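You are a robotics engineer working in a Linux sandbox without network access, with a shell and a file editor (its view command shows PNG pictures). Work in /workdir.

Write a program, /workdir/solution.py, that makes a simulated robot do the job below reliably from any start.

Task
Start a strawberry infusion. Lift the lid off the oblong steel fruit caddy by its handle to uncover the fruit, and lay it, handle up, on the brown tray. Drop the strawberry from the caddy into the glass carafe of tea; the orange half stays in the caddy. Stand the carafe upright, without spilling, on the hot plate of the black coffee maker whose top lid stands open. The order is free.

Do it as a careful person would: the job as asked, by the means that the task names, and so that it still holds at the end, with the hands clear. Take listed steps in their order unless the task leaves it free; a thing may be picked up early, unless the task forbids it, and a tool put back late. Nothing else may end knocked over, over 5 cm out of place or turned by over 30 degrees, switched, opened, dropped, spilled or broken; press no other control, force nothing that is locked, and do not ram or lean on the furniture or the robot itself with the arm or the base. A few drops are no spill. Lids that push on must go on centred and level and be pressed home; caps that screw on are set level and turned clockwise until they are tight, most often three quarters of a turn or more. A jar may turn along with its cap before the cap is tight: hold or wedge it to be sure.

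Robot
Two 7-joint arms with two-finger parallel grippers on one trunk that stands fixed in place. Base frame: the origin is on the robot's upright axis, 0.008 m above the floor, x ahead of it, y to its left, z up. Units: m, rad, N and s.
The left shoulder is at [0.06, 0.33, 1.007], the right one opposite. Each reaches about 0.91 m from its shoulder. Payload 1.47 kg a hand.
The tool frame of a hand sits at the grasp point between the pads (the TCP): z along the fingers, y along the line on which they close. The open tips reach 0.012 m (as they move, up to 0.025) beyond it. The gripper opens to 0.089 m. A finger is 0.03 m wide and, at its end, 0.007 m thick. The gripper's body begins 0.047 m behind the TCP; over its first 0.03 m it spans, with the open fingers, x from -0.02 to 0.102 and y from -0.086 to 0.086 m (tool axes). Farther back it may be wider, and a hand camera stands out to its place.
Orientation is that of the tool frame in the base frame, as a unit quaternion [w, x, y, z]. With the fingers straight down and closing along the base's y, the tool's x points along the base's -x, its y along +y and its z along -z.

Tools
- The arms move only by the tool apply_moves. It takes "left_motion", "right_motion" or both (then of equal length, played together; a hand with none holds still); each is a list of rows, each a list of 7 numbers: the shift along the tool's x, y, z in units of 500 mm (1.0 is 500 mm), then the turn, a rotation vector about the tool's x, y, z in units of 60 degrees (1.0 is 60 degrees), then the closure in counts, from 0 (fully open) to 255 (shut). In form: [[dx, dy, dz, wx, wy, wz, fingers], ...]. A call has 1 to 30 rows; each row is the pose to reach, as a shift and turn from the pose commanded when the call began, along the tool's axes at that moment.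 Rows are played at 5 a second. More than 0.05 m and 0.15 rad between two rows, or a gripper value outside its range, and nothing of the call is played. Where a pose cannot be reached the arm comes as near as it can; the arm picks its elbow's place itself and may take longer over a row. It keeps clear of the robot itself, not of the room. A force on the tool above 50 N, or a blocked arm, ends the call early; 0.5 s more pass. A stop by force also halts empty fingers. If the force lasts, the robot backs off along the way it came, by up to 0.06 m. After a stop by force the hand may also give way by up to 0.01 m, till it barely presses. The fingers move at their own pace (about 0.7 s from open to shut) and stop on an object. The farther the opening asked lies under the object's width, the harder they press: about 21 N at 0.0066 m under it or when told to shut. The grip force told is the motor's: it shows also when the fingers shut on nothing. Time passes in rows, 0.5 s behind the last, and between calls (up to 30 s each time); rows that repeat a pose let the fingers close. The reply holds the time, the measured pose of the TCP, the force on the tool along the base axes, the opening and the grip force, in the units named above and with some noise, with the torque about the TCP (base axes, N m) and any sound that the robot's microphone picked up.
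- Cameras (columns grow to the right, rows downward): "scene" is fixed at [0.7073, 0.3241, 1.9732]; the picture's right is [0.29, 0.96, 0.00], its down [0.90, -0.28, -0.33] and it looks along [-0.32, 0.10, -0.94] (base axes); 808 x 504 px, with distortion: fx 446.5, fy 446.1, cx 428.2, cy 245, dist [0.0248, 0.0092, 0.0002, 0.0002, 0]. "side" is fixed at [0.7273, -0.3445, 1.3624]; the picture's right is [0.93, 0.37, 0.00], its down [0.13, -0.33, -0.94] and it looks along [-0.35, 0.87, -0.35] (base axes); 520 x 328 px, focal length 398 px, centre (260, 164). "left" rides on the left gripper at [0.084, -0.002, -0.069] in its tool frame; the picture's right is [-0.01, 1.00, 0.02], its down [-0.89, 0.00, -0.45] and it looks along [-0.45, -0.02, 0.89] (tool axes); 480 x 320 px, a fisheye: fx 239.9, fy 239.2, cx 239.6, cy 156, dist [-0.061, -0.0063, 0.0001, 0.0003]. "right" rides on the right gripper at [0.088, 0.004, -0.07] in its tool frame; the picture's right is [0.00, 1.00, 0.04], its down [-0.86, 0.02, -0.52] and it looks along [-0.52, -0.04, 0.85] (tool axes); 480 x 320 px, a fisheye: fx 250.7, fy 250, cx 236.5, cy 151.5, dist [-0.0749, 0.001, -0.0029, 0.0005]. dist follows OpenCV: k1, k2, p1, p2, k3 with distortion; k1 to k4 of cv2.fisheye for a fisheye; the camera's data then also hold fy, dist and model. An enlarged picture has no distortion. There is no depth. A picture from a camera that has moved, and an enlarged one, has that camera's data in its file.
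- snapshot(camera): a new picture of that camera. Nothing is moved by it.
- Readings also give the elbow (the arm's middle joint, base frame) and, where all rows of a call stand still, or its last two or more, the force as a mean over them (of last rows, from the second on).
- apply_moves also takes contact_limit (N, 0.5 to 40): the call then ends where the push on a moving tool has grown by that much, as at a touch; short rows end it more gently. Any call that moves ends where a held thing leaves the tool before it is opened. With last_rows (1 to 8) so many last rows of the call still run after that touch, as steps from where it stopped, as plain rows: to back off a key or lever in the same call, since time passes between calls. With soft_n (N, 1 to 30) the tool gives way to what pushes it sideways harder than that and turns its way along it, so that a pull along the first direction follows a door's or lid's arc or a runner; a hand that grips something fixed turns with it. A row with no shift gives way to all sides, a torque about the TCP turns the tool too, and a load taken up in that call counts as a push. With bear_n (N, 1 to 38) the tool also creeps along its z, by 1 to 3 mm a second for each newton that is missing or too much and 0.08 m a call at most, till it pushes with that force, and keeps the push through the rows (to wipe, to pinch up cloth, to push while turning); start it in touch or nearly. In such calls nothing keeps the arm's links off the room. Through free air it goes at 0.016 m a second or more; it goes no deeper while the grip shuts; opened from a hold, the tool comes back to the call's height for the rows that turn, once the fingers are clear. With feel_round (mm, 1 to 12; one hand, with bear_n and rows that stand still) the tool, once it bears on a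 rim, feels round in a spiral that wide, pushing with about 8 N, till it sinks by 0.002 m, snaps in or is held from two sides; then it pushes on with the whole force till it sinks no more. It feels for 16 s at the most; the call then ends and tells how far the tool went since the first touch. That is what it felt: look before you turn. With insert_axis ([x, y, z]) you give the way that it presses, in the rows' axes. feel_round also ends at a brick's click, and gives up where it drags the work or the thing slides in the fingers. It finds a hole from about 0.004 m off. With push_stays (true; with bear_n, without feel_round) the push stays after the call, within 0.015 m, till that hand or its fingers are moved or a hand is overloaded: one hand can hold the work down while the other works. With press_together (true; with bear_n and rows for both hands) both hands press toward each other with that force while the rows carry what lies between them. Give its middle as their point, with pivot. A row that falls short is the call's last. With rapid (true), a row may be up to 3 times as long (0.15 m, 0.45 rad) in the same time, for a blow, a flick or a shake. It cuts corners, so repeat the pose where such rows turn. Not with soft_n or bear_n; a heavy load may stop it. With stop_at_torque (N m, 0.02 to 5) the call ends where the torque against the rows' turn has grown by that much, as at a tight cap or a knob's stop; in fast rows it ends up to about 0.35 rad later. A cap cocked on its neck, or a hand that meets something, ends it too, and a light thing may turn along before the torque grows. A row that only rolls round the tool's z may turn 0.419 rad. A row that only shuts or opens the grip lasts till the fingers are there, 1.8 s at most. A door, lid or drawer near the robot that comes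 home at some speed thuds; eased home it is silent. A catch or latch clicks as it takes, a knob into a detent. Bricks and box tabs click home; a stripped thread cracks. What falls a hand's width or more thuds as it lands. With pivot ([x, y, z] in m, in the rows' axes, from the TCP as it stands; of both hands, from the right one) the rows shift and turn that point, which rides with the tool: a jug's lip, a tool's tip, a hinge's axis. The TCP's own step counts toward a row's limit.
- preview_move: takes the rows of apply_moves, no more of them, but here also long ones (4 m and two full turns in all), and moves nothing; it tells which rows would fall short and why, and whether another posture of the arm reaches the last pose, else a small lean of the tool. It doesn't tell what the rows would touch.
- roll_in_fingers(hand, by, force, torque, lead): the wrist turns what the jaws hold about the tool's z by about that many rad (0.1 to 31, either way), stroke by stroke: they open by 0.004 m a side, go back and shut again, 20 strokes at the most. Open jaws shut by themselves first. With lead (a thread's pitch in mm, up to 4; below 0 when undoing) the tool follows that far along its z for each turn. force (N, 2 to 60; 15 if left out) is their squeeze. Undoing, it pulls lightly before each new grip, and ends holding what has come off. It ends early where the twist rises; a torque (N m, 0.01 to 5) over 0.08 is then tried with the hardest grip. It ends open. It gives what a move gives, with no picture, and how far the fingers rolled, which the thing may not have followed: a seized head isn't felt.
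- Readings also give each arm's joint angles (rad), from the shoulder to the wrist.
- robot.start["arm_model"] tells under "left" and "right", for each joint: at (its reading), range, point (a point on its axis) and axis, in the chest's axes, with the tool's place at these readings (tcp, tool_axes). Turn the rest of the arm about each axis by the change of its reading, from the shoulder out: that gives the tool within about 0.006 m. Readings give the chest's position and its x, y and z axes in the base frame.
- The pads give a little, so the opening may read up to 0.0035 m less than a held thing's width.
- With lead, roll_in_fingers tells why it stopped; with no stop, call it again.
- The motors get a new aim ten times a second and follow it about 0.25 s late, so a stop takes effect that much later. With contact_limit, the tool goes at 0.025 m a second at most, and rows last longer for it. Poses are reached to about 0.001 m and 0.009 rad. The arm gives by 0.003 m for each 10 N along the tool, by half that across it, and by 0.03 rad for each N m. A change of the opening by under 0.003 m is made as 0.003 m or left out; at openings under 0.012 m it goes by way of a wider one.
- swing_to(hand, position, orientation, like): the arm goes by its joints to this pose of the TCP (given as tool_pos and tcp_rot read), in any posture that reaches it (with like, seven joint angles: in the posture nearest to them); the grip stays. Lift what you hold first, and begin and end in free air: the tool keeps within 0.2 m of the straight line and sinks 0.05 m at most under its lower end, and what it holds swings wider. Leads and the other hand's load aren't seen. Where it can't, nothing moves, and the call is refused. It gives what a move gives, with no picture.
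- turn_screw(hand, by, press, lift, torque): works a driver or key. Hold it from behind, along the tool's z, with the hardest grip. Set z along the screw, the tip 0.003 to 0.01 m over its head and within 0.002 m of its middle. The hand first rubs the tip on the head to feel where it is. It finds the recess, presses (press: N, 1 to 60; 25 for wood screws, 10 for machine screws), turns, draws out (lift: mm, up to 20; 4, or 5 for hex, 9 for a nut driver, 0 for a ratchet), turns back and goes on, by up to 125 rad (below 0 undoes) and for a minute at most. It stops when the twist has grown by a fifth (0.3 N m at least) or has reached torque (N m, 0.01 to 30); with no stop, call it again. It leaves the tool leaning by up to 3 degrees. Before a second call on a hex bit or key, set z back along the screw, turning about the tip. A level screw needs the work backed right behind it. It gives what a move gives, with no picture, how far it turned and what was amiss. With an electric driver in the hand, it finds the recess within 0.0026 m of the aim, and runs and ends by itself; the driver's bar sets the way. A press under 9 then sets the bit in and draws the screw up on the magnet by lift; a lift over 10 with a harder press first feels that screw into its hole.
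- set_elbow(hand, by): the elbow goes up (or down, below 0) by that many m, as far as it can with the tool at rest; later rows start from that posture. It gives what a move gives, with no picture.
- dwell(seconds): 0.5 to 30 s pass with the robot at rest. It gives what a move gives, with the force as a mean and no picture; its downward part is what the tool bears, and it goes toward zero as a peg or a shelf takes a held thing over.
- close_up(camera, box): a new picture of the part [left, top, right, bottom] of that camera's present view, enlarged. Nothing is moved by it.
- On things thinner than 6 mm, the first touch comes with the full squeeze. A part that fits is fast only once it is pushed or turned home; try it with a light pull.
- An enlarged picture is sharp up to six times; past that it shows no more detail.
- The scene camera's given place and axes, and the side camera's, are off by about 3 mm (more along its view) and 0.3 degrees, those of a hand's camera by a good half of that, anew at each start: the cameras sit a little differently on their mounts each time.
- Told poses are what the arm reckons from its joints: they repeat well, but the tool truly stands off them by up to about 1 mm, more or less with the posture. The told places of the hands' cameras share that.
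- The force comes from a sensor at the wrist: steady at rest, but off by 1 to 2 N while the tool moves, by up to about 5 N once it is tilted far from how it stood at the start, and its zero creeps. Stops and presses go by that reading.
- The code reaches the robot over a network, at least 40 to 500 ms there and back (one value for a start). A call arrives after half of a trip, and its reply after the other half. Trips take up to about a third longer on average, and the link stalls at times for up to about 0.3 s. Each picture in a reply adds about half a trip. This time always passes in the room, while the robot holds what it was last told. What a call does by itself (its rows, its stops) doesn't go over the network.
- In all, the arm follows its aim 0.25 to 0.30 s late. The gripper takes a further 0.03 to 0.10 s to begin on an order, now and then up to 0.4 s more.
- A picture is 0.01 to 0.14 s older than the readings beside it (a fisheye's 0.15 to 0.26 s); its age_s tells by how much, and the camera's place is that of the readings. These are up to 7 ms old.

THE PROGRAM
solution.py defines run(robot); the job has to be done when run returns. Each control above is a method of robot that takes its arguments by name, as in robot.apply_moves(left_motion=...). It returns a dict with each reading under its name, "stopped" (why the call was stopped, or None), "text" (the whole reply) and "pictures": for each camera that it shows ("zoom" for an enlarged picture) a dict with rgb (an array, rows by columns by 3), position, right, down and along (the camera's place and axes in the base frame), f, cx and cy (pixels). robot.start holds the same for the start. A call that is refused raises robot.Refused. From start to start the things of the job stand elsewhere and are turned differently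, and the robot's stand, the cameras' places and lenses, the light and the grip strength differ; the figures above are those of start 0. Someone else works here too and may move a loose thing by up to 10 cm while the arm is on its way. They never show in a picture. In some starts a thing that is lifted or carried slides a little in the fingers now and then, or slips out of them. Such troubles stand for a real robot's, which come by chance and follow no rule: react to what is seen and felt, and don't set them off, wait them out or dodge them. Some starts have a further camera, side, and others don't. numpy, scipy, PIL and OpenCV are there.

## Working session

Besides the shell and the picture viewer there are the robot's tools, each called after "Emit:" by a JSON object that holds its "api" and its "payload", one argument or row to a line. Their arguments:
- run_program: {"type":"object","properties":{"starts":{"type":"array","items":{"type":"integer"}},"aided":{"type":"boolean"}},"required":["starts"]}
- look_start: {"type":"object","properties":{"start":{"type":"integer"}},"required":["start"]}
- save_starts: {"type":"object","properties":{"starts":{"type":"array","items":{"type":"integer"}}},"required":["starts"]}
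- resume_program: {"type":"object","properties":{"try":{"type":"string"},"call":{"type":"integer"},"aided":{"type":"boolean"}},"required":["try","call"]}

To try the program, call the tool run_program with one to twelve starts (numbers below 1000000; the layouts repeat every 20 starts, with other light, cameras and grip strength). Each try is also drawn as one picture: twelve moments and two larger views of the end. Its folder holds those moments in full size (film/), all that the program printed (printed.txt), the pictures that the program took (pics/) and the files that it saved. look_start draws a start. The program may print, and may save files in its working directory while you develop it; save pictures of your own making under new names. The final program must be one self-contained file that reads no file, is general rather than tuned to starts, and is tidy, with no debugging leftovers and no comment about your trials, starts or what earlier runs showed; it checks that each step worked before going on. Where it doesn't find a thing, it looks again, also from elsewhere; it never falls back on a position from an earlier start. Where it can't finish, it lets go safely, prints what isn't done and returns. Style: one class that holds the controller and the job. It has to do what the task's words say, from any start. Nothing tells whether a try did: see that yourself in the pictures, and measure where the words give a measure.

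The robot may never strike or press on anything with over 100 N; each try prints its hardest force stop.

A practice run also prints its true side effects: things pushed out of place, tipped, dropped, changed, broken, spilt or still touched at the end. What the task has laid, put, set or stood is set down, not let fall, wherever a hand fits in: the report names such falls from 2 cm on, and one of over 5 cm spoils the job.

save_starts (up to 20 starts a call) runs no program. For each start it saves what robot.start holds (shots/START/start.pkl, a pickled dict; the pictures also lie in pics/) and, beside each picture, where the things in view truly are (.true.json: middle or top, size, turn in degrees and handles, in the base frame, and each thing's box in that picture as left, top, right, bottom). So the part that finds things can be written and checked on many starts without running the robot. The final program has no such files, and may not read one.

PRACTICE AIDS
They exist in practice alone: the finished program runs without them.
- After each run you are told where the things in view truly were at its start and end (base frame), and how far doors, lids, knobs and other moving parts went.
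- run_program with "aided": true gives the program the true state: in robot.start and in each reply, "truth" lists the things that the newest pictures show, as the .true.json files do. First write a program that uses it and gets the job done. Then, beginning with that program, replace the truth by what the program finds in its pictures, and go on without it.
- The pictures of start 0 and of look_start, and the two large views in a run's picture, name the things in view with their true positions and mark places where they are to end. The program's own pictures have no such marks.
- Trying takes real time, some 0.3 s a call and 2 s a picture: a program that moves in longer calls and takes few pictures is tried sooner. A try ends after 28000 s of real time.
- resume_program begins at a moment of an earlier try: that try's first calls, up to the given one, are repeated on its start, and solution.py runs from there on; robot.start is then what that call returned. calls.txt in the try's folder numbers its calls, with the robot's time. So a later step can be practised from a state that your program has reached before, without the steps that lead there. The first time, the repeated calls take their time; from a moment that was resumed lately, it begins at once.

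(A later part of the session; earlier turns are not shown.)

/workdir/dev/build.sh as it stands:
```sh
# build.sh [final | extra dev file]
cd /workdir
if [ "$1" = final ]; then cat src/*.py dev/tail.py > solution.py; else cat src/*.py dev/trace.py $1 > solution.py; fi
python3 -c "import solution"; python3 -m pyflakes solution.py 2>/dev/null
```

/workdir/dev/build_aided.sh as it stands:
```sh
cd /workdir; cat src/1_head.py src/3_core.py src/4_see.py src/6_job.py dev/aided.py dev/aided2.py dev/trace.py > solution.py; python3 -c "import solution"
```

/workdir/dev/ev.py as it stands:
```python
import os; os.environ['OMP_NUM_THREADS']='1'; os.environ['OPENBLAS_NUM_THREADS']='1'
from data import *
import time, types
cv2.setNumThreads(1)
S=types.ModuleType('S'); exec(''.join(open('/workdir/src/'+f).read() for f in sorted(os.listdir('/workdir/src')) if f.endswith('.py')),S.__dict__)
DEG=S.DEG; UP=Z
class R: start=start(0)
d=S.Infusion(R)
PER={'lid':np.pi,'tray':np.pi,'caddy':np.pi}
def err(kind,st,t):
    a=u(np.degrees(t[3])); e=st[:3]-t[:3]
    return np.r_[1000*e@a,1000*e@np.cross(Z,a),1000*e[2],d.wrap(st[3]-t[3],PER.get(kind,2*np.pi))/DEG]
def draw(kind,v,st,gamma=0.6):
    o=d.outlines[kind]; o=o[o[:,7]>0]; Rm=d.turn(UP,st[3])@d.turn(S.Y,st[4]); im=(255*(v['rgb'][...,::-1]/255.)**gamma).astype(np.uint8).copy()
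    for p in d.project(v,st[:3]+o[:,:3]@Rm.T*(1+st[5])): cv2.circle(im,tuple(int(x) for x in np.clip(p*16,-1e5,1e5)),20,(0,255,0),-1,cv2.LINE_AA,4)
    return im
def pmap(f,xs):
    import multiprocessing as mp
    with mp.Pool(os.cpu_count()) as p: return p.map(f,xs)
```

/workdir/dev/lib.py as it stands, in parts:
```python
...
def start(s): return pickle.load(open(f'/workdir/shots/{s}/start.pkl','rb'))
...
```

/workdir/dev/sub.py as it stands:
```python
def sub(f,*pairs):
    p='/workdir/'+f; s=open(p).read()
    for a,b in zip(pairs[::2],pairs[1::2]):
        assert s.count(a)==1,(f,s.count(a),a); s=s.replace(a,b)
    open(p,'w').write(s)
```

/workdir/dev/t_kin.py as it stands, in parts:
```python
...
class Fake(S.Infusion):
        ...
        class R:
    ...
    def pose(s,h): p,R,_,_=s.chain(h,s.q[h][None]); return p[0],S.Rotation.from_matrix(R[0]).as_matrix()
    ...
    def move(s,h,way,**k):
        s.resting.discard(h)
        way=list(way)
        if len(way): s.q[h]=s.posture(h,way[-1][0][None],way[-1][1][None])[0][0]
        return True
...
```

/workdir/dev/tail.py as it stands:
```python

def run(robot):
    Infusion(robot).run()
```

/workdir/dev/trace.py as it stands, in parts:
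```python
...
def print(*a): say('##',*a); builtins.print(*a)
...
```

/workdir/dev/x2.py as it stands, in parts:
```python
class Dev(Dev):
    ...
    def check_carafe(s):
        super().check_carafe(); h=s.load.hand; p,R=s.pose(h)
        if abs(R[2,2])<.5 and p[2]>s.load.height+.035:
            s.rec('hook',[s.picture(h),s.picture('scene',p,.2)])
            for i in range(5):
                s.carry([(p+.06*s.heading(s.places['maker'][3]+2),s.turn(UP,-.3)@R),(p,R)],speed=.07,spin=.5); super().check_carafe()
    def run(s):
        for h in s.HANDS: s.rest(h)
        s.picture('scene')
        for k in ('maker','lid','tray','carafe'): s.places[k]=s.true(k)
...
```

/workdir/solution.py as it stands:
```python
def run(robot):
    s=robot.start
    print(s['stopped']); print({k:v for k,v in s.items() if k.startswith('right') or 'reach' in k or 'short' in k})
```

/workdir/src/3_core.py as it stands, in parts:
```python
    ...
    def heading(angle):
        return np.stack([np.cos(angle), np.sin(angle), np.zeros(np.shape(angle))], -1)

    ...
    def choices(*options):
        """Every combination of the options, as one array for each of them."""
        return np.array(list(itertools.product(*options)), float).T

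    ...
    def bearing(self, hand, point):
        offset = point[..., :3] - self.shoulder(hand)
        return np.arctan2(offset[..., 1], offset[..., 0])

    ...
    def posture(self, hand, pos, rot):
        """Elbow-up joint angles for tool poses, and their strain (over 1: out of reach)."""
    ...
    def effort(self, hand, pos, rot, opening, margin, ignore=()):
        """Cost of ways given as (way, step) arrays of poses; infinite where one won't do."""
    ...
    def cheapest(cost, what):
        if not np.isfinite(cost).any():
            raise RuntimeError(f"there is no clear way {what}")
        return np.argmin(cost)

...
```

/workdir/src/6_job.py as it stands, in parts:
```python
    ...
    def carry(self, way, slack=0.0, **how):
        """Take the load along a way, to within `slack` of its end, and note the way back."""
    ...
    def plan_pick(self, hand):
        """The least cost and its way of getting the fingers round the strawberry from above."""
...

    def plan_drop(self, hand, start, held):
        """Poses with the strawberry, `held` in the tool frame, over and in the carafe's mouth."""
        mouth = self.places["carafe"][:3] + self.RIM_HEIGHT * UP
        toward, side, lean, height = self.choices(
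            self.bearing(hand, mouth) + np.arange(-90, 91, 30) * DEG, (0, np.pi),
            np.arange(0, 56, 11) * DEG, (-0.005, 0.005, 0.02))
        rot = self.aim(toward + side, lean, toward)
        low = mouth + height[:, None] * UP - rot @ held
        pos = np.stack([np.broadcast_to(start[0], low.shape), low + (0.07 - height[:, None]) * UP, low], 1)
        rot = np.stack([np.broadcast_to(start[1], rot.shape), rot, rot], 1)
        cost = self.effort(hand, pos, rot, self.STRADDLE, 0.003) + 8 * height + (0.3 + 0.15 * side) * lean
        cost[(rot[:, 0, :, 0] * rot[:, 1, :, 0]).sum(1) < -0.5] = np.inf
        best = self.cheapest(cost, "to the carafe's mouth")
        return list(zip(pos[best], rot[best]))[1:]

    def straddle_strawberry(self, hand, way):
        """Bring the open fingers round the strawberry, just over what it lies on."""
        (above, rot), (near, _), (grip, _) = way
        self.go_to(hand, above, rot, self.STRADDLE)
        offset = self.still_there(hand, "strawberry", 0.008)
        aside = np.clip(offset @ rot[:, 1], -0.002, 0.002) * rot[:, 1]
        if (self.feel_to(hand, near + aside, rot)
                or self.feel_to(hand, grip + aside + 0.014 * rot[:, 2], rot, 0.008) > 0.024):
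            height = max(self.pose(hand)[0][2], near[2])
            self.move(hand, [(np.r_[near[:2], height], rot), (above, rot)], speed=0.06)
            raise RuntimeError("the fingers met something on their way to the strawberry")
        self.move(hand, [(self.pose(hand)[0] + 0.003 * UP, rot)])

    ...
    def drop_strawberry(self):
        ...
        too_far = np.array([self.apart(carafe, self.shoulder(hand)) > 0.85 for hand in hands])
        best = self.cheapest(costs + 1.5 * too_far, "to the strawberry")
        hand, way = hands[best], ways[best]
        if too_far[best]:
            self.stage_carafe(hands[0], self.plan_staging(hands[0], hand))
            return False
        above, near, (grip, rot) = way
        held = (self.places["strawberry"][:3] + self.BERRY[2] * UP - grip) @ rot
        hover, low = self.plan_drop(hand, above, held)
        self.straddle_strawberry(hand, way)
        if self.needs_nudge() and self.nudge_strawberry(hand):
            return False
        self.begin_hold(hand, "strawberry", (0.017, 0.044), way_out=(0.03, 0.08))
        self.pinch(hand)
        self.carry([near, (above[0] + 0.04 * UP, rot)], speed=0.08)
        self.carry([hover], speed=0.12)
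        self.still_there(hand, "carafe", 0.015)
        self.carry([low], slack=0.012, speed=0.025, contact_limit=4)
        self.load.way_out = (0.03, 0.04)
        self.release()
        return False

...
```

Emit:
{"api": "resume_program", "payload": {
  "try": "069_start215",
  "call": 152
}}

```text
start 215: the program ran to its end; ended at 251 s after 0 calls; force stops 0; side effects: strawberry is still touched; picture: runs/070_start215/film.png
truly, at the start (base frame, m): pan lid middle [0.598, -0.152, 0.977], turned -3.0 degrees; serving tray middle [0.902, -0.224, 0.87], turned 86.0 degrees; coffee carafe middle [0.657, 0.203, 0.927], turned -107.0 degrees; front coffee maker hot plate top [0.911, 0.175, 0.894], turned -103.0 degrees
truly, at the end (base frame, m): pan lid middle [0.891, -0.227, 0.887], turned -5.0 degrees; serving tray middle [0.902, -0.224, 0.87], turned 86.0 degrees; strawberry middle [0.631, -0.077, 1.052], turned -37.0 degrees; coffee carafe middle [0.657, 0.203, 0.927], turned -107.0 degrees; front coffee maker hot plate top [0.911, 0.175, 0.894], turned -103.0 degrees; food pan middle [0.604, -0.146, 0.91], turned 2.0 degrees; orange half middle [0.606, -0.226, 0.881], turned 2.0 degrees; front coffee maker switch middle [0.827, 0.195, 0.874], turned to -0.0 degrees (shut 0.0, open 44.0); front coffee maker middle [0.96, 0.164, 1.004], turned -103.0 degrees
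truly, parts that move: front coffee maker switch turns from 0 (shut) to 44 (open) degrees: -0 at the start, -0 to -0 on the way, -0 at the end; middle coffee maker lid turns from 0 (shut) to 100 (open) degrees: -0 at the start, -0 to -0 on the way, -0 at the end; middle coffee maker switch turns from 0 (shut) to 44 (open) degrees: -0 at the start, -0 to -0 on the way, -0 at the end; front coffee maker lid turns from 0 (shut) to 100 (open) degrees: 100 at the start, 100 to 100 on the way, 100 at the end; microwave door turns from 0 (shut) to 95 (open) degrees: 0 at the start, 0 to 0 on the way, 0 at the end; microwave timer turns from 0 (shut) to 310 (open) degrees: 0 at the start, 0 to 0 on the way, 0 at the end; microwave counter left sliding door slides from 0 (shut) to 354 (open) mm: 0 at the start, 0 to 0 on the way, 0 at the end
None
{'right_tool_pos': [0.6322, -0.0796, 1.0645], 'right_tcp_rot': [-0.052, 0.141, 0.989, 0.003], 'right_contact_force': [0.4, -0.3, -0.1], 'right_torque': [0.06, 0.07, 0.0], 'right_finger_gap': 0.0316, 'right_gripper_force': 5.5, 'right_joint angles': [0.365, 0.887, 0.093, 0.419, -0.01, 1.923, -2.436], 'right_elbow': [0.301, -0.2331, 1.1521], 'right hand out of reach, approached as far as the arm can': 'row 2 (row 2: the arm is stretched; short by 0.017 m and 0.122 rad)', "right joints allow a turn about the tool's z of": [5.585, -0.698]}
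```

```bash
cd /workdir/dev && python3 - <<'E'
from sub import sub
sub('dev/t_kin.py','''        if len(way): s.q[h]''','''        p,R=s.pose(h)
        for i,(g,G) in enumerate(way):
            f=np.linspace(0,1,6)[1:]; tw=S.Rotation.from_matrix(R.T@G).as_rotvec()
            q,st=s.posture(h,p+f[:,None]*(g-p),R@S.Rotation.from_rotvec(f[:,None]*tw).as_matrix()); p,R=g,G
            if st.max()>1.12:
                fr=sys._getframe(1); fr=fr.f_back if fr.f_code.co_name in('carry','draw_back') else fr
                print('STRAIN',fr.f_code.co_name,i,'%.1f'%min(9,st.max()),q[st.argmax()][[3,5,6]].round(2))
        if len(way): s.q[h]''')
E
time python3 t_kin.py 0 40 | grep -E "STRAIN|Trouble|Not" | sed -E 's/swings.*cpu [0-9]+//; s/N \[[^]]*\] -?[0-9]+ side -?[0-9]+ -?[0-9]+//g'
```

```text
2  STRAIN nudge_strawberry 1 4.6 [ 0.31  1.95 -2.51]  ok 
4  STRAIN nudge_strawberry 1 7.4 [0.27 2.   0.7 ]  ok 
real	3m42.341s
user	7m7.697s
sys	0m3.976s
```

```bash
cd /workdir/dev && python3 - <<'E'
from sub import sub
s=open('/workdir/src/6_job.py').read()
a=s.index('    def plan_drop'); b=s.index('    def straddle_strawberry')
new='''    def plan_drop(self, hand, start, held):
        """Poses that take the strawberry, `held` in the tool frame, up, across and into the carafe.

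        A hand that is near the end of its reach does a part of its leaning early, on the way up.
        """
        mouth = self.places["carafe"][:3] + self.RIM_HEIGHT * UP
        toward, side, lean, height, early = self.choices(
            self.bearing(hand, mouth) + np.arange(-90, 91, 30) * DEG, (0, np.pi),
            np.arange(0, 56, 11) * DEG, (-0.005, 0.005, 0.02), (0, 0.4, 0.8))
        last = self.aim(toward + side, lean, toward)
        low = mouth + height[:, None] * UP - last @ held
        across = np.linspace(start[0] + 0.04 * UP, low + (0.07 - height[:, None]) * UP, 3)
        pos = np.stack([np.broadcast_to(start[0], low.shape), *across, low], 1)
        twist = Rotation.from_matrix(start[1].T @ last).as_rotvec()
        rot = np.stack([start[1] @ Rotation.from_rotvec(part * twist).as_matrix()
                        for part in (0, *np.linspace(early[:, None], 1, 3), 1)], 1)
        cost = self.effort(hand, pos, rot, self.STRADDLE, 0.003)
        cost += 8 * height + (0.3 + 0.15 * side) * lean + 0.1 * early
        cost[np.linalg.norm(twist, axis=1) > 125 * DEG] = np.inf
        best = self.cheapest(cost, "to the carafe's mouth")
        return [(pos[best, step], rot[best, step]) for step in (1, 3, 4)]

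'''
open('/workdir/src/6_job.py','w').write(s[:a]+new+s[b:])
sub('src/6_job.py','        hover, low = self.plan_drop','        lifted, hover, low = self.plan_drop','self.carry([near, (above[0] + 0.04 * UP, rot)], speed=0.08)','self.carry([near, lifted], speed=0.08)')
E
cat t_rand.py; cat > t_d215.py <<'E'
from t_kin import *
f=Fake(15); f.places=dict(f.T); f.counter=0.860
f.places['carafe']=np.r_[np.array([0.657,0.203,0.86])-0.023*f.heading(73*DEG),73*DEG,0]
f.places['caddy']=np.array([.604,-.146,.86,2*DEG,0]); f.places['orange']=np.array([.606,-.226,.864,0,0]); f.places['strawberry']=np.array([.631,-.077,.864,-37*DEG,0]); f.places['lid']=np.array([.891,-.227,.868,0,0])
for h in f.HANDS:
    c,w=f.plan_pick(h); print(h,c)
    if np.isfinite(c):
        t=time.time(); P=f.plan_drop(h,w[0],(f.places['strawberry'][:3]+.0145*UP-w[2][0])@w[2][1]); print(time.time()-t)
        for p,R in [w[0]]+P: print(p.round(3),round(np.degrees(np.arccos(-R[2,2]))),*[x.round(2) for x in f.posture(h,p[None],R[None])])
E
python3 t_d215.py
```

```text
from t_kin import *
class F(Fake):
    def __init__(s,n):
        super().__init__(n); rg=np.random.default_rng(n+7); m=s.T['maker']; t=s.T['tray']; t[3]=m[3]+s.wrap(t[3]-m[3],np.pi); s.st=0
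        s.places=s.T; s.fixtures=[('shut maker',s.shut)]
        while True:
            c=s.beside(t,rg.uniform(-.37,-.21),rg.uniform(.27,.61)); c[2]=m[2]; c[3]=rg.uniform(-np.pi,np.pi)
            if s.carafe_room(c)>.015: break
        s.T['carafe']=c; s.places={}; s.fixtures=[]; s.desc='%s %d'%((100*s.to_local(m,c[:3])[:2]).round(),s.wrap(c[3]-m[3])/DEG)
    def stage_carafe(s,*a): s.st+=1; super().stage_carafe(*a)
def one(n):
    f=F(n); o=io.StringIO(); t=time.process_time()
    with contextlib.redirect_stdout(o): f.run()
    w=np.array(f.sw); i=w[:,0]==0; lg=(w[:,1]>.25)&~i
    print('%d %s staged %d fails %d room %.3f cpu %.0f %s'%(n,f.desc,f.st,f.fail,w[lg,2].min(),time.process_time()-t,' '.join(dict.fromkeys(o.getvalue().split('\n'))).replace('The infusion is started.','ok')),flush=True)
if __name__=='__main__':
    for n in (range(int(sys.argv[1]),int(sys.argv[2])) if len(sys.argv)==3 else map(int,sys.argv[1].split(','))): one(n)
left 1.7867895845309307
0.41932153701782227
[ 0.617 -0.079  1.029] 16 [[ 0.7   0.67  0.    0.98 -0.22  1.31  0.1 ]] [0.04]
[ 0.617 -0.079  1.069] 17 [[ 0.67  0.59  0.    1.02 -0.12  1.26 -0.01]] [0.]
[0.644 0.187 1.085] 22 [[ 0.17  0.17  0.    1.61  0.25  1.05 -0.69]] [0.]
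[0.644 0.187 1.02 ] 22 [[ 0.18  0.19  0.    1.77  0.28  0.88 -0.74]] [0.]
right 1.336666997827453
0.35270190238952637
[ 0.634 -0.085  1.027] 10 [[ 0.34  0.57  0.    1.09  0.17  1.49 -2.59]] [0.12]
[ 0.634 -0.085  1.067] 26 [[ 0.24  0.49  0.    1.17  0.45  1.46 -2.08]] [0.]
[0.646 0.169 1.078] 44 [[ 0.61  0.62  0.    1.14  0.6   0.8  -0.92]] [0.]
[0.646 0.169 1.028] 44 [[ 0.62  0.64  0.    1.25  0.67  0.7  -1.01]] [0.]
```

```bash
cd /workdir/dev && (python3 t_kin.py 40 60 | sed -E 's/swings.*cpu [0-9]+//; s/N \[[^]]*\] -?[0-9]+ side -?[0-9]+ -?[0-9]+//g' | tr '\n' ';'); cd ..; sh dev/build.sh
```

```text
40   ok ;41  ok ;42  G [ -2. -87.] -62 side -1  ok ;43  ok ;44  ok ;45   ok ;46  ok ;47  ok ;48   ok ;49  ok ;50   ok ;51  ok ;52   ok ;53  ok ;54  ok ;55  ok ;56   ok ;57   ok ;58  ok ;59  ok ;
```

Emit:
{"api": "run_program", "payload": {
  "starts": [215,214,218,207,208,211],
  "aided": true
}}

```text
start 215: the program ran to its end; ended at 428 s after 260 calls; force stops 0; side effects: none; picture: runs/071_start215/film.png
truly, at the start (base frame, m): pan lid middle [0.598, -0.152, 0.977], turned -3.0 degrees; serving tray middle [0.902, -0.224, 0.87], turned 86.0 degrees; coffee carafe middle [0.657, 0.203, 0.927], turned -107.0 degrees; front coffee maker hot plate top [0.911, 0.175, 0.894], turned -103.0 degrees
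truly, at the end (base frame, m): pan lid middle [0.89, -0.229, 0.887], turned -5.0 degrees; serving tray middle [0.902, -0.224, 0.87], turned 86.0 degrees; strawberry middle [0.915, 0.186, 0.913], turned -52.0 degrees; coffee carafe middle [0.89, 0.161, 0.961], turned 33.0 degrees; front coffee maker hot plate top [0.911, 0.175, 0.894], turned -103.0 degrees
truly, parts that move: front coffee maker switch turns from 0 (shut) to 44 (open) degrees: -0 at the start, -0 to -0 on the way, -0 at the end; middle coffee maker lid turns from 0 (shut) to 100 (open) degrees: -0 at the start, -0 to -0 on the way, -0 at the end; middle coffee maker switch turns from 0 (shut) to 44 (open) degrees: -0 at the start, -0 to -0 on the way, -0 at the end; front coffee maker lid turns from 0 (shut) to 100 (open) degrees: 100 at the start, 100 to 100 on the way, 100 at the end; microwave door turns from 0 (shut) to 95 (open) degrees: 0 at the start, 0 to 0 on the way, 0 at the end; microwave timer turns from 0 (shut) to 310 (open) degrees: 0 at the start, 0 to 0 on the way, 0 at the end; microwave counter left sliding door slides from 0 (shut) to 354 (open) mm: 0 at the start, 0 to 0 on the way, 0 at the end
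The infusion is started.

start 214: the program ran to its end; ended at 407 s after 206 calls; force stops 0; side effects: none; picture: runs/071_start214/film.png
truly, at the start (base frame, m): pan lid middle [0.494, 0.434, 0.987], turned 45.0 degrees; serving tray middle [0.717, 0.634, 0.878], turned 136.0 degrees; coffee carafe middle [0.164, 0.694, 0.937], turned -112.0 degrees; front coffee maker hot plate top [0.369, 0.861, 0.904], turned -48.0 degrees; food pan middle [0.5, 0.43, 0.92], turned 45.0 degrees
truly, at the end (base frame, m): pan lid middle [0.717, 0.631, 0.896], turned 46.0 degrees; serving tray middle [0.717, 0.634, 0.878], turned 136.0 degrees; strawberry middle [0.397, 0.849, 0.925], turned 115.0 degrees; coffee carafe middle [0.353, 0.879, 0.971], turned -53.0 degrees; front coffee maker hot plate top [0.369, 0.861, 0.904], turned -48.0 degrees
truly, parts that move: front coffee maker switch turns from 0 (shut) to 44 (open) degrees: -0 at the start, -0 to -0 on the way, -0 at the end; middle coffee maker switch turns from 0 (shut) to 44 (open) degrees: -0 at the start, -0 to -0 on the way, -0 at the end; middle coffee maker lid turns from 0 (shut) to 100 (open) degrees: -0 at the start, -0 to -0 on the way, -0 at the end; front coffee maker lid turns from 0 (shut) to 100 (open) degrees: 100 at the start, 100 to 100 on the way, 100 at the end; microwave door turns from 0 (shut) to 95 (open) degrees: 0 at the start, 0 to 0 on the way, 0 at the end; microwave counter left sliding door slides from 0 (shut) to 354 (open) mm: 0 at the start, 0 to 0 on the way, 0 at the end; back coffee maker switch turns from 0 (shut) to 44 (open) degrees: -0 at the start, -0 to -0 on the way, -0 at the end
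The infusion is started.

start 218: the program ran to its end; ended at 330 s after 187 calls; force stops 0; side effects: none; picture: runs/071_start218/film.png
truly, at the start (base frame, m): pan lid middle [0.604, -0.146, 0.97], turned 11.0 degrees; serving tray middle [0.906, -0.187, 0.863], turned 87.0 degrees; coffee carafe middle [0.675, 0.148, 0.921], turned -170.0 degrees; front coffee maker hot plate top [0.891, 0.21, 0.887], turned -100.0 degrees; food pan middle [0.61, -0.143, 0.903], turned 12.0 degrees
truly, at the end (base frame, m): pan lid middle [0.862, -0.189, 0.88], turned -4.0 degrees; serving tray middle [0.906, -0.187, 0.863], turned 87.0 degrees; strawberry middle [0.893, 0.199, 0.903], turned 142.0 degrees; coffee carafe middle [0.903, 0.234, 0.955], turned -120.0 degrees; front coffee maker hot plate top [0.891, 0.21, 0.887], turned -100.0 degrees
truly, parts that move: front coffee maker switch turns from 0 (shut) to 44 (open) degrees: -0 at the start, -0 to -0 on the way, -0 at the end; middle coffee maker lid turns from 0 (shut) to 100 (open) degrees: -0 at the start, -0 to -0 on the way, -0 at the end; middle coffee maker switch turns from 0 (shut) to 44 (open) degrees: -0 at the start, -0 to -0 on the way, -0 at the end; front coffee maker lid turns from 0 (shut) to 100 (open) degrees: 100 at the start, 100 to 100 on the way, 100 at the end; microwave door turns from 0 (shut) to 95 (open) degrees: 0 at the start, 0 to 0 on the way, 0 at the end; microwave timer turns from 0 (shut) to 310 (open) degrees: 0 at the start, 0 to 0 on the way, 0 at the end; microwave counter left sliding door slides from 0 (shut) to 354 (open) mm: 0 at the start, 0 to 0 on the way, 0 at the end; back coffee maker switch turns from 0 (shut) to 44 (open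) degrees: -0 at the start, -0 to -0 on the way, -0 at the end
The infusion is started.

start 207: the program ran to its end; ended at 504 s after 255 calls; force stops 0; side effects: none; picture: runs/071_start207/film.png
truly, at the start (base frame, m): pan lid middle [0.604, -0.122, 0.977], turned -9.0 degrees; serving tray middle [0.914, -0.195, 0.869], turned 88.0 degrees; coffee carafe middle [0.672, 0.191, 0.927], turned -25.0 degrees; front coffee maker hot plate top [0.886, 0.205, 0.894], turned -100.0 degrees
truly, at the end (base frame, m): pan lid middle [0.902, -0.199, 0.887], turned -3.0 degrees; serving tray middle [0.914, -0.195, 0.869], turned 88.0 degrees; strawberry middle [0.88, 0.192, 0.91], turned 119.0 degrees; coffee carafe middle [0.861, 0.193, 0.961], turned 30.0 degrees; front coffee maker hot plate top [0.886, 0.205, 0.894], turned -100.0 degrees
truly, parts that move: front coffee maker switch turns from 0 (shut) to 44 (open) degrees: -0 at the start, -0 to -0 on the way, -0 at the end; middle coffee maker lid turns from 0 (shut) to 100 (open) degrees: -0 at the start, -0 to -0 on the way, -0 at the end; middle coffee maker switch turns from 0 (shut) to 44 (open) degrees: -0 at the start, -0 to -0 on the way, -0 at the end; front coffee maker lid turns from 0 (shut) to 100 (open) degrees: 100 at the start, 100 to 100 on the way, 100 at the end; microwave door turns from 0 (shut) to 95 (open) degrees: 0 at the start, 0 to 0 on the way, 0 at the end; microwave timer turns from 0 (shut) to 310 (open) degrees: 0 at the start, 0 to 0 on the way, 0 at the end; microwave counter left sliding door slides from 0 (shut) to 354 (open) mm: 0 at the start, 0 to 0 on the way, 0 at the end
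The infusion is started.

start 208: the program ran to its end; ended at 482 s after 260 calls; force stops 0; side effects: none; picture: runs/071_start208/film.png
truly, at the start (base frame, m): pan lid middle [0.617, -0.174, 0.968], turned 7.0 degrees; serving tray middle [0.922, -0.191, 0.86], turned 90.0 degrees; coffee carafe middle [0.65, 0.226, 0.918], turned -77.0 degrees; front coffee maker hot plate top [0.889, 0.205, 0.885], turned -101.0 degrees
truly, at the end (base frame, m): pan lid middle [0.884, -0.197, 0.878], turned 0.0 degrees; serving tray middle [0.922, -0.191, 0.86], turned 90.0 degrees; strawberry middle [0.894, 0.206, 0.906], turned 41.0 degrees; coffee carafe middle [0.869, 0.19, 0.952], turned 33.0 degrees; front coffee maker hot plate top [0.889, 0.205, 0.885], turned -101.0 degrees
truly, parts that move: front coffee maker switch turns from 0 (shut) to 44 (open) degrees: -0 at the start, -0 to -0 on the way, -0 at the end; middle coffee maker lid turns from 0 (shut) to 100 (open) degrees: -0 at the start, -0 to -0 on the way, -0 at the end; middle coffee maker switch turns from 0 (shut) to 44 (open) degrees: -0 at the start, -0 to -0 on the way, -0 at the end; front coffee maker lid turns from 0 (shut) to 100 (open) degrees: 100 at the start, 100 to 100 on the way, 100 at the end; microwave door turns from 0 (shut) to 95 (open) degrees: 0 at the start, 0 to 0 on the way, 0 at the end; microwave timer turns from 0 (shut) to 310 (open) degrees: 0 at the start, 0 to 0 on the way, 0 at the end; microwave counter left sliding door slides from 0 (shut) to 354 (open) mm: 0 at the start, 0 to 0 on the way, 0 at the end
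The infusion is started.

start 211: the program ran to its end; ended at 535 s after 297 calls; force stops 0; side effects: none; picture: runs/071_start211/film.png
truly, at the start (base frame, m): pan lid middle [0.589, -0.157, 0.985], turned -14.0 degrees; serving tray middle [0.877, -0.195, 0.878], turned 87.0 degrees; coffee carafe middle [0.611, 0.256, 0.936], turned -157.0 degrees; front coffee maker hot plate top [0.874, 0.205, 0.902], turned -102.0 degrees
truly, at the end (base frame, m): pan lid middle [0.875, -0.204, 0.896], turned -4.0 degrees; serving tray middle [0.877, -0.195, 0.878], turned 87.0 degrees; strawberry middle [0.904, 0.21, 0.922], turned -171.0 degrees; coffee carafe middle [0.853, 0.191, 0.97], turned 33.0 degrees; front coffee maker hot plate top [0.874, 0.205, 0.902], turned -102.0 degrees
truly, parts that move: front coffee maker switch turns from 0 (shut) to 44 (open) degrees: -0 at the start, -0 to -0 on the way, -0 at the end; middle coffee maker switch turns from 0 (shut) to 44 (open) degrees: -0 at the start, -0 to -0 on the way, -0 at the end; middle coffee maker lid turns from 0 (shut) to 100 (open) degrees: -0 at the start, -0 to -0 on the way, -0 at the end; front coffee maker lid turns from 0 (shut) to 100 (open) degrees: 100 at the start, 100 to 100 on the way, 100 at the end; microwave door turns from 0 (shut) to 95 (open) degrees: 0 at the start, 0 to 0 on the way, 0 at the end; microwave timer turns from 0 (shut) to 310 (open) degrees: 0 at the start, 0 to 0 on the way, 0 at the end; microwave counter left sliding door slides from 0 (shut) to 354 (open) mm: 0 at the start, 0 to 0 on the way, 0 at the end
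The infusion is started.
```

```bash
cd /workdir; for d in runs/071_*; do echo "== $d"; grep -E "^##|^plan (to the|to take|to turn|dock)|^tea|^release|^askew|NOTE.*(short|thud|sound)|carry from strawberry" $d/trace.txt | sed -E 's/ +/ /g' | cut -c1-135; done
```

```text
== runs/071_start207
plan to take the lid to the tray 0.96 113
release lid gap 0.0076 grip 24.0 tcp [-6.2 0.7 38.4] tilt 0 z 8 off [ 86. -395.]
plan to the strawberry 0.99 1
plan to the carafe's mouth 0.63 483
## MOVED 219.7 strawberry [-20. -29. 0.] -2.0 hands [0.83, 0.04]
## nudge True (array([-6., 79., 4.]), 0, 0) (array([-22., 47., 4.]), -2, 0)
plan to the strawberry 0.36 1
plan to the carafe's mouth 0.60 267
askew -12
carry from strawberry gap 0.0311 grip 4.9 tcp [ 1.9 0.7 28.4] tilt 1 z 8 off [-247. -329.]
carry from strawberry gap 0.0311 grip 5.7 tcp [ 1.7 0.3 28.3] tilt 0 z 177 off [-254. -328.]
carry from strawberry gap 0.0311 grip 4.4 tcp [-8. 2.4 35.6] tilt 45 z 179 off [-189. -60.]
release strawberry gap 0.0311 grip 5.4 tcp [-8.6 2.1 36. ] tilt 45 z 128 off [-190. -59.]
 NOTE heard thud
tea 0.59
tea 0.77
plan dock inf 0
plan to turn the carafe 0.35 1
release carafe gap 0.0131 grip 24.0 tcp [ 70.6 0.6 116.8] tilt 0 z 0 off [-226. 48.]
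plan dock 0.24 13
plan to the hot plate 0.24 13
release carafe gap 0.0137 grip 23.7 tcp [ 69.7 -2.6 126.9] tilt 2 z 33 off [-4. -1.]
## The infusion is started.
== runs/071_start208
plan to take the lid to the tray 1.31 283
release lid gap 0.0076 grip 27.7 tcp [-5.5 -1.2 38.7] tilt 0 z 8 off [ 72. -396.]
plan to the strawberry 0.63 1
plan to the carafe's mouth 0.62 475
## MOVED 206.1 strawberry [ -6. -17. 0.] -26.0 hands [0.88, 0.03]
## nudge True (array([-24., 69., 4.]), -4, 0) (array([-33., 53., 4.]), -30, 0)
plan to the strawberry 0.32 1
plan to the carafe's mouth 0.57 258
askew 12
carry from strawberry gap 0.0316 grip 5.7 tcp [ 3.6 0.7 28.9] tilt 1 z 8 off [-244. -380.]
carry from strawberry gap 0.0316 grip 5.6 tcp [ 3.5 0.6 28.7] tilt 1 z 177 off [-247. -377.]
carry from strawberry gap 0.0316 grip 6.0 tcp [-6.8 -2. 38.9] tilt 42 z 176 off [-233. -48.]
release strawberry gap 0.0316 grip 6.5 tcp [-6.5 -2.2 39.1] tilt 42 z 127 off [-234. -48.]
 NOTE heard thud
tea 0.61
tea 0.65
plan dock 0.83 14
plan to turn the carafe 0.46 1
release carafe gap 0.0132 grip 27.9 tcp [ 70.6 -0.4 116.7] tilt 0 z 0 off [-224. 44.]
plan dock 0.24 13
plan to the hot plate 0.24 13
release carafe gap 0.0137 grip 27.8 tcp [ 70.9 -5.9 124.1] tilt 1 z 34 off [ 1. -1.]
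## The infusion is started.
== runs/071_start211
plan to take the lid to the tray 0.49 53
release lid gap 0.0074 grip 27.8 tcp [-5.5 1.3 38.4] tilt 0 z 9 off [ 86. -400.]
plan to the strawberry 0.95 1
plan to the carafe's mouth 0.58 258
## MOVED 195.9 strawberry [-12. -6. 0.] -25.0 hands [0.86, 0.05]
## nudge True (array([-7., 88., 4.]), -5, 0) (array([-17., 79., 4.]), -30, 0)
plan to the strawberry 0.58 1
plan to the carafe's mouth 0.57 474
## MOVED 266.7 strawberry [-14. -16. 0.] -21.0 hands [0.86, 0.04]
## nudge True (array([-17., 79., 4.]), -30, 0) (array([-27., 60., 4.]), -51, 0)
plan to the strawberry 0.64 0
plan to the carafe's mouth 0.64 233
askew 23
carry from strawberry gap 0.0316 grip 4.0 tcp [ 3.7 -0.3 29.3] tilt 1 z 8 off [-233. -349.]
carry from strawberry gap 0.0316 grip 4.9 tcp [ 2.1 -1. 31.9] tilt 6 z 176 off [-234. -348.]
carry from strawberry gap 0.0316 grip 3.8 tcp [ 2. -1.9 32.9] tilt 7 z 191 off [-291. -13.]
release strawberry gap 0.0316 grip 4.2 tcp [ 2.5 -1.8 33.1] tilt 7 z 140 off [-291. -13.]
 NOTE heard thud
tea 0.60
tea 0.69
plan dock 1.06 22
plan to turn the carafe 0.43 0
release carafe gap 0.0137 grip 28.2 tcp [ 61.9 -0.3 137.8] tilt 0 z 0 off [-231. 33.]
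plan dock 0.23 13
plan to the hot plate 0.23 13
release carafe gap 0.0137 grip 27.8 tcp [ 71.5 -5.5 125. ] tilt 2 z 34 off [-1. -1.]
## The infusion is started.
== runs/071_start214
plan to take the lid to the tray 0.15 36
release lid gap 0.0077 grip 27.7 tcp [-0.4 0.1 37.8] tilt 0 z 7 off [ 105. -404.]
plan to the strawberry 1.36 0
plan to the carafe's mouth 0.27 165
## MOVED 205.5 strawberry [ 32. -13. 0.] -35.0 hands [0.05, 0.99]
## nudge True (array([ 8., 86., 4.]), 4, 0) (array([22., 54., 4.]), -31, 0)
plan to the strawberry 0.63 0
plan to the carafe's mouth 0.28 111
askew -12
carry from strawberry gap 0.0317 grip 6.2 tcp [-1. 0.2 31.6] tilt 0 z 7 off [-173. -353.]
carry from strawberry gap 0.0317 grip 5.2 tcp [-1.1 0.6 32. ] tilt 1 z 174 off [-182. -350.]
carry from strawberry gap 0.0317 grip 5.4 tcp [ 3.1 0.5 35.8] tilt 16 z 187 off [-288. 4.]
release strawberry gap 0.0317 grip 6.1 tcp [ 4. 0.4 35.6] tilt 16 z 122 off [-290. 4.]
 NOTE heard thud
tea 0.66
tea 0.91
plan dock 0.8 24
plan to the hot plate 0.80 24
release carafe gap 0.0136 grip 27.9 tcp [ 71.4 5.5 125.7] tilt 2 z 33 off [-2. -0.]
## The infusion is started.
== runs/071_start215
plan to take the lid to the tray 0.69 111
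release lid gap 0.0076 grip 27.9 tcp [-5.8 -0.1 39.9] tilt 0 z 8 off [ 70. -398.]
plan to the strawberry 1.32 1
plan to the carafe's mouth 0.48 357
## MOVED 182.4 strawberry [ 16. -35. 0.] -40.0 hands [0.83, 0.05]
## nudge True (array([ 9., 88., 4.]), 6, 0) (array([24., 52., 4.]), -34, 0)
plan to the strawberry 0.36 1
plan to the carafe's mouth 0.67 475
askew -12
carry from strawberry gap 0.0316 grip 5.2 tcp [ 2.4 -0.8 28.7] tilt 0 z 8 off [-217. -325.]
carry from strawberry gap 0.0316 grip 5.5 tcp [ 6.4 -2. 33.3] tilt 18 z 172 off [-215. -319.]
carry from strawberry gap 0.0316 grip 5.4 tcp [10.5 1.6 36. ] tilt 40 z 180 off [-253. -53.]
release strawberry gap 0.0316 grip 5.3 tcp [10.8 1.5 36.4] tilt 40 z 129 off [-252. -54.]
 NOTE heard thud
tea 0.51
tea 0.58
plan dock 1.22 12
plan to turn the carafe 0.53 1
release carafe gap 0.0132 grip 28.2 tcp [ 69.7 -0.5 117.3] tilt 0 z 0 off [-227. 38.]
plan dock 0.26 13
plan to the hot plate 0.26 13
release carafe gap 0.0137 grip 28.0 tcp [ 70.6 -5.9 125.2] tilt 1 z 33 off [-1. -1.]
## The infusion is started.
== runs/071_start218
plan to take the lid to the tray 1.06 281
release lid gap 0.0077 grip 27.8 tcp [-4.2 1.5 38.4] tilt 0 z 8 off [ 41. -398.]
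plan to the strawberry 0.24 1
plan to the carafe's mouth 0.47 357
askew 24
carry from strawberry gap 0.0315 grip 6.7 tcp [ 4.2 -2.6 28.4] tilt 1 z 8 off [-246. -353.]
carry from strawberry gap 0.0315 grip 7.3 tcp [ 4.3 -1.5 28.4] tilt 2 z 177 off [-249. -356.]
carry from strawberry gap 0.0315 grip 7.2 tcp [-0.7 -6.9 37.4] tilt 28 z 182 off [-232. -106.]
release strawberry gap 0.0315 grip 7.2 tcp [-0.7 -6.1 37.1] tilt 28 z 131 off [-232. -106.]
 NOTE heard thud
tea 0.62
tea 0.52
plan dock 1.02 22
plan to the hot plate 1.02 22
release carafe gap 0.0136 grip 28.1 tcp [ 69.4 6.6 125.2] tilt 1 z 34 off [-0. 3.]
## The infusion is started.
```

```bash
cd /workdir && sh dev/build.sh final; awk 'length>110' solution.py; cp solution.py dev/final_v2.py; tail -5 solution.py
```

```text
        print(f"Not done: {'; '.join(undone)}." if undone else "The infusion is started.")


def run(robot):
    Infusion(robot).run()
```

Emit:
{"api": "run_program", "payload": {
  "starts": [3020,3041,3062,3083,3104,3125]
}}

```text
start 3020: the program ran to its end; ended at 407 s after 233 calls; force stops 0; side effects: none; picture: runs/072_start3020/film.png
truly, at the start (base frame, m): pan lid middle [0.546, 0.37, 0.968], turned 53.0 degrees; serving tray middle [0.745, 0.606, 0.861], turned 141.0 degrees; coffee carafe middle [0.181, 0.671, 0.919], turned -57.0 degrees; front coffee maker hot plate top [0.412, 0.822, 0.885], turned -49.0 degrees; food pan middle [0.536, 0.376, 0.901], turned 55.0 degrees
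truly, at the end (base frame, m): pan lid middle [0.744, 0.606, 0.878], turned 51.0 degrees; serving tray middle [0.745, 0.606, 0.861], turned 141.0 degrees; strawberry middle [0.439, 0.833, 0.907], turned 124.0 degrees; coffee carafe middle [0.402, 0.798, 0.953], turned 71.0 degrees; front coffee maker hot plate top [0.412, 0.822, 0.885], turned -49.0 degrees
truly, parts that move: front coffee maker switch turns from 0 (shut) to 44 (open) degrees: -0 at the start, -0 to -0 on the way, -0 at the end; middle coffee maker lid turns from 0 (shut) to 100 (open) degrees: -0 at the start, -0 to -0 on the way, -0 at the end; middle coffee maker switch turns from 0 (shut) to 44 (open) degrees: -0 at the start, -0 to -0 on the way, -0 at the end; front coffee maker lid turns from 0 (shut) to 100 (open) degrees: 100 at the start, 100 to 100 on the way, 100 at the end; microwave door turns from 0 (shut) to 95 (open) degrees: 0 at the start, 0 to 0 on the way, 0 at the end; microwave counter left sliding door slides from 0 (shut) to 354 (open) mm: 0 at the start, 0 to 0 on the way, 0 at the end; back coffee maker switch turns from 0 (shut) to 44 (open) degrees: -0 at the start, -0 to -0 on the way, -0 at the end
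The infusion is started.

start 3041: the program ran to its end; ended at 345 s after 223 calls; force stops 0; side effects: none; picture: runs/072_start3041/film.png
truly, at the start (base frame, m): pan lid middle [0.619, -0.144, 0.979], turned -11.0 degrees; serving tray middle [0.888, -0.21, 0.871], turned 86.0 degrees; coffee carafe middle [0.687, 0.288, 0.929], turned 58.0 degrees; front coffee maker hot plate top [0.901, 0.201, 0.896], turned -103.0 degrees; microwave door middle [0.736, -0.599, 1.01], turned to 0.0 degrees (shut 0.0, open 95.0)
truly, at the end (base frame, m): pan lid middle [0.877, -0.197, 0.889], turned -4.0 degrees; serving tray middle [0.888, -0.21, 0.871], turned 86.0 degrees; strawberry middle [0.916, 0.185, 0.918], turned 21.0 degrees; coffee carafe middle [0.882, 0.187, 0.963], turned 34.0 degrees; front coffee maker hot plate top [0.901, 0.201, 0.896], turned -103.0 degrees
truly, parts that move: microwave door turns from 0 (shut) to 95 (open) degrees: 0 at the start, 0 to 0 on the way, 0 at the end; middle coffee maker lid turns from 0 (shut) to 100 (open) degrees: -0 at the start, -0 to -0 on the way, -0 at the end; middle coffee maker switch turns from 0 (shut) to 44 (open) degrees: -0 at the start, -0 to -0 on the way, -0 at the end; front coffee maker switch turns from 0 (shut) to 44 (open) degrees: -0 at the start, -0 to -0 on the way, -0 at the end; front coffee maker lid turns from 0 (shut) to 100 (open) degrees: 100 at the start, 100 to 100 on the way, 100 at the end; microwave timer turns from 0 (shut) to 310 (open) degrees: 0 at the start, 0 to 0 on the way, 0 at the end; microwave counter left sliding door slides from 0 (shut) to 354 (open) mm: 0 at the start, 0 to 0 on the way, 0 at the end
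The infusion is started.

start 3062: the program ran to its end; ended at 406 s after 253 calls; force stops 0; side effects: none; picture: runs/072_start3062/film.png
truly, at the start (base frame, m): pan lid middle [0.642, -0.096, 0.984], turned 4.0 degrees; serving tray middle [0.915, -0.138, 0.876], turned 93.0 degrees; coffee carafe middle [0.672, 0.224, 0.935], turned -112.0 degrees; front coffee maker hot plate top [0.889, 0.271, 0.901], turned -99.0 degrees
truly, at the end (base frame, m): pan lid middle [0.893, -0.139, 0.894], turned 2.0 degrees; serving tray middle [0.915, -0.138, 0.876], turned 93.0 degrees; strawberry middle [0.909, 0.281, 0.917], turned -90.0 degrees; coffee carafe middle [0.868, 0.255, 0.969], turned 35.0 degrees; front coffee maker hot plate top [0.889, 0.271, 0.901], turned -99.0 degrees
truly, parts that move: front coffee maker switch turns from 0 (shut) to 44 (open) degrees: -0 at the start, -0 to -0 on the way, -0 at the end; middle coffee maker lid turns from 0 (shut) to 100 (open) degrees: -0 at the start, -0 to -0 on the way, -0 at the end; middle coffee maker switch turns from 0 (shut) to 44 (open) degrees: -0 at the start, -0 to -0 on the way, -0 at the end; front coffee maker lid turns from 0 (shut) to 100 (open) degrees: 100 at the start, 100 to 100 on the way, 100 at the end; microwave door turns from 0 (shut) to 95 (open) degrees: 0 at the start, 0 to 0 on the way, 0 at the end; microwave timer turns from 0 (shut) to 310 (open) degrees: 0 at the start, 0 to 0 on the way, 0 at the end; microwave counter left sliding door slides from 0 (shut) to 354 (open) mm: 0 at the start, 0 to 0 on the way, 0 at the end
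The infusion is started.

start 3083: the program ran to its end; ended at 476 s after 266 calls; force stops 0; side effects: none; picture: runs/072_start3083/film.png
truly, at the start (base frame, m): pan lid middle [0.639, -0.144, 0.98], turned -5.0 degrees; serving tray middle [0.886, -0.243, 0.873], turned 82.0 degrees; coffee carafe middle [0.658, 0.296, 0.931], turned 150.0 degrees; front coffee maker hot plate top [0.915, 0.154, 0.898], turned -105.0 degrees
truly, at the end (base frame, m): pan lid middle [0.882, -0.244, 0.891], turned -9.0 degrees; serving tray middle [0.886, -0.243, 0.873], turned 82.0 degrees; strawberry middle [0.927, 0.172, 0.919], turned -142.0 degrees; coffee carafe middle [0.893, 0.14, 0.965], turned 31.0 degrees; front coffee maker hot plate top [0.915, 0.154, 0.898], turned -105.0 degrees
truly, parts that move: middle coffee maker switch turns from 0 (shut) to 44 (open) degrees: -0 at the start, -0 to -0 on the way, -0 at the end; middle coffee maker lid turns from 0 (shut) to 100 (open) degrees: -0 at the start, -0 to -0 on the way, -0 at the end; front coffee maker switch turns from 0 (shut) to 44 (open) degrees: -0 at the start, -0 to -0 on the way, -0 at the end; front coffee maker lid turns from 0 (shut) to 100 (open) degrees: 100 at the start, 100 to 100 on the way, 100 at the end; microwave door turns from 0 (shut) to 95 (open) degrees: 0 at the start, 0 to 0 on the way, 0 at the end; back coffee maker switch turns from 0 (shut) to 44 (open) degrees: -0 at the start, -0 to -0 on the way, -0 at the end; microwave counter left sliding door slides from 0 (shut) to 354 (open) mm: 0 at the start, 0 to 0 on the way, 0 at the end
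The infusion is started.

start 3104: the program ran to its end; ended at 338 s after 218 calls; force stops 0; side effects: none; picture: runs/072_start3104/film.png
truly, at the start (base frame, m): pan lid middle [0.594, -0.076, 0.968], turned 0.0 degrees; serving tray middle [0.902, -0.09, 0.86], turned 98.0 degrees; coffee carafe middle [0.607, 0.455, 0.918], turned 179.0 degrees; front coffee maker hot plate top [0.845, 0.305, 0.885], turned -95.0 degrees
truly, at the end (base frame, m): pan lid middle [0.872, -0.097, 0.878], turned 7.0 degrees; serving tray middle [0.902, -0.09, 0.86], turned 98.0 degrees; strawberry middle [0.825, 0.285, 0.906], turned 9.0 degrees; coffee carafe middle [0.819, 0.296, 0.952], turned 23.0 degrees; front coffee maker hot plate top [0.845, 0.305, 0.885], turned -95.0 degrees
truly, parts that move: middle coffee maker lid turns from 0 (shut) to 100 (open) degrees: -0 at the start, -0 to -0 on the way, -0 at the end; middle coffee maker switch turns from 0 (shut) to 44 (open) degrees: -0 at the start, -0 to -0 on the way, -0 at the end; front coffee maker switch turns from 0 (shut) to 44 (open) degrees: -0 at the start, -0 to -0 on the way, -0 at the end; front coffee maker lid turns from 0 (shut) to 100 (open) degrees: 100 at the start, 100 to 100 on the way, 100 at the end; microwave door turns from 0 (shut) to 95 (open) degrees: 0 at the start, 0 to 0 on the way, 0 at the end; microwave timer turns from 0 (shut) to 310 (open) degrees: 0 at the start, 0 to 0 on the way, 0 at the end; back coffee maker lid turns from 0 (shut) to 100 (open) degrees: -0 at the start, -0 to -0 on the way, -0 at the end; microwave counter left sliding door slides from 0 (shut) to 354 (open) mm: 0 at the start, 0 to 0 on the way, 0 at the end
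The infusion is started.

start 3125: the program ran to its end; ended at 308 s after 209 calls; force stops 0; side effects: none; picture: runs/072_start3125/film.png
truly, at the start (base frame, m): pan lid middle [0.534, 0.397, 0.977], turned 43.0 degrees; serving tray middle [0.745, 0.599, 0.87], turned 138.0 degrees; coffee carafe middle [0.151, 0.711, 0.927], turned -3.0 degrees; front coffee maker hot plate top [0.432, 0.845, 0.894], turned -51.0 degrees
truly, at the end (base frame, m): pan lid middle [0.745, 0.589, 0.887], turned 48.0 degrees; serving tray middle [0.745, 0.599, 0.87], turned 138.0 degrees; strawberry middle [0.421, 0.809, 0.919], turned -124.0 degrees; coffee carafe middle [0.422, 0.821, 0.961], turned 68.0 degrees; front coffee maker hot plate top [0.432, 0.845, 0.894], turned -51.0 degrees
truly, parts that move: front coffee maker switch turns from 0 (shut) to 44 (open) degrees: -0 at the start, -0 to -0 on the way, -0 at the end; middle coffee maker lid turns from 0 (shut) to 100 (open) degrees: -0 at the start, -0 to -0 on the way, -0 at the end; middle coffee maker switch turns from 0 (shut) to 44 (open) degrees: -0 at the start, -0 to -0 on the way, -0 at the end; front coffee maker lid turns from 0 (shut) to 100 (open) degrees: 100 at the start, 100 to 100 on the way, 100 at the end; microwave door turns from 0 (shut) to 95 (open) degrees: 0 at the start, 0 to 0 on the way, 0 at the end; microwave counter left sliding door slides from 0 (shut) to 354 (open) mm: 0 at the start, 0 to 0 on the way, 0 at the end; back coffee maker switch turns from 0 (shut) to 44 (open) degrees: -0 at the start, -0 to -0 on the way, -0 at the end
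The infusion is started.
```

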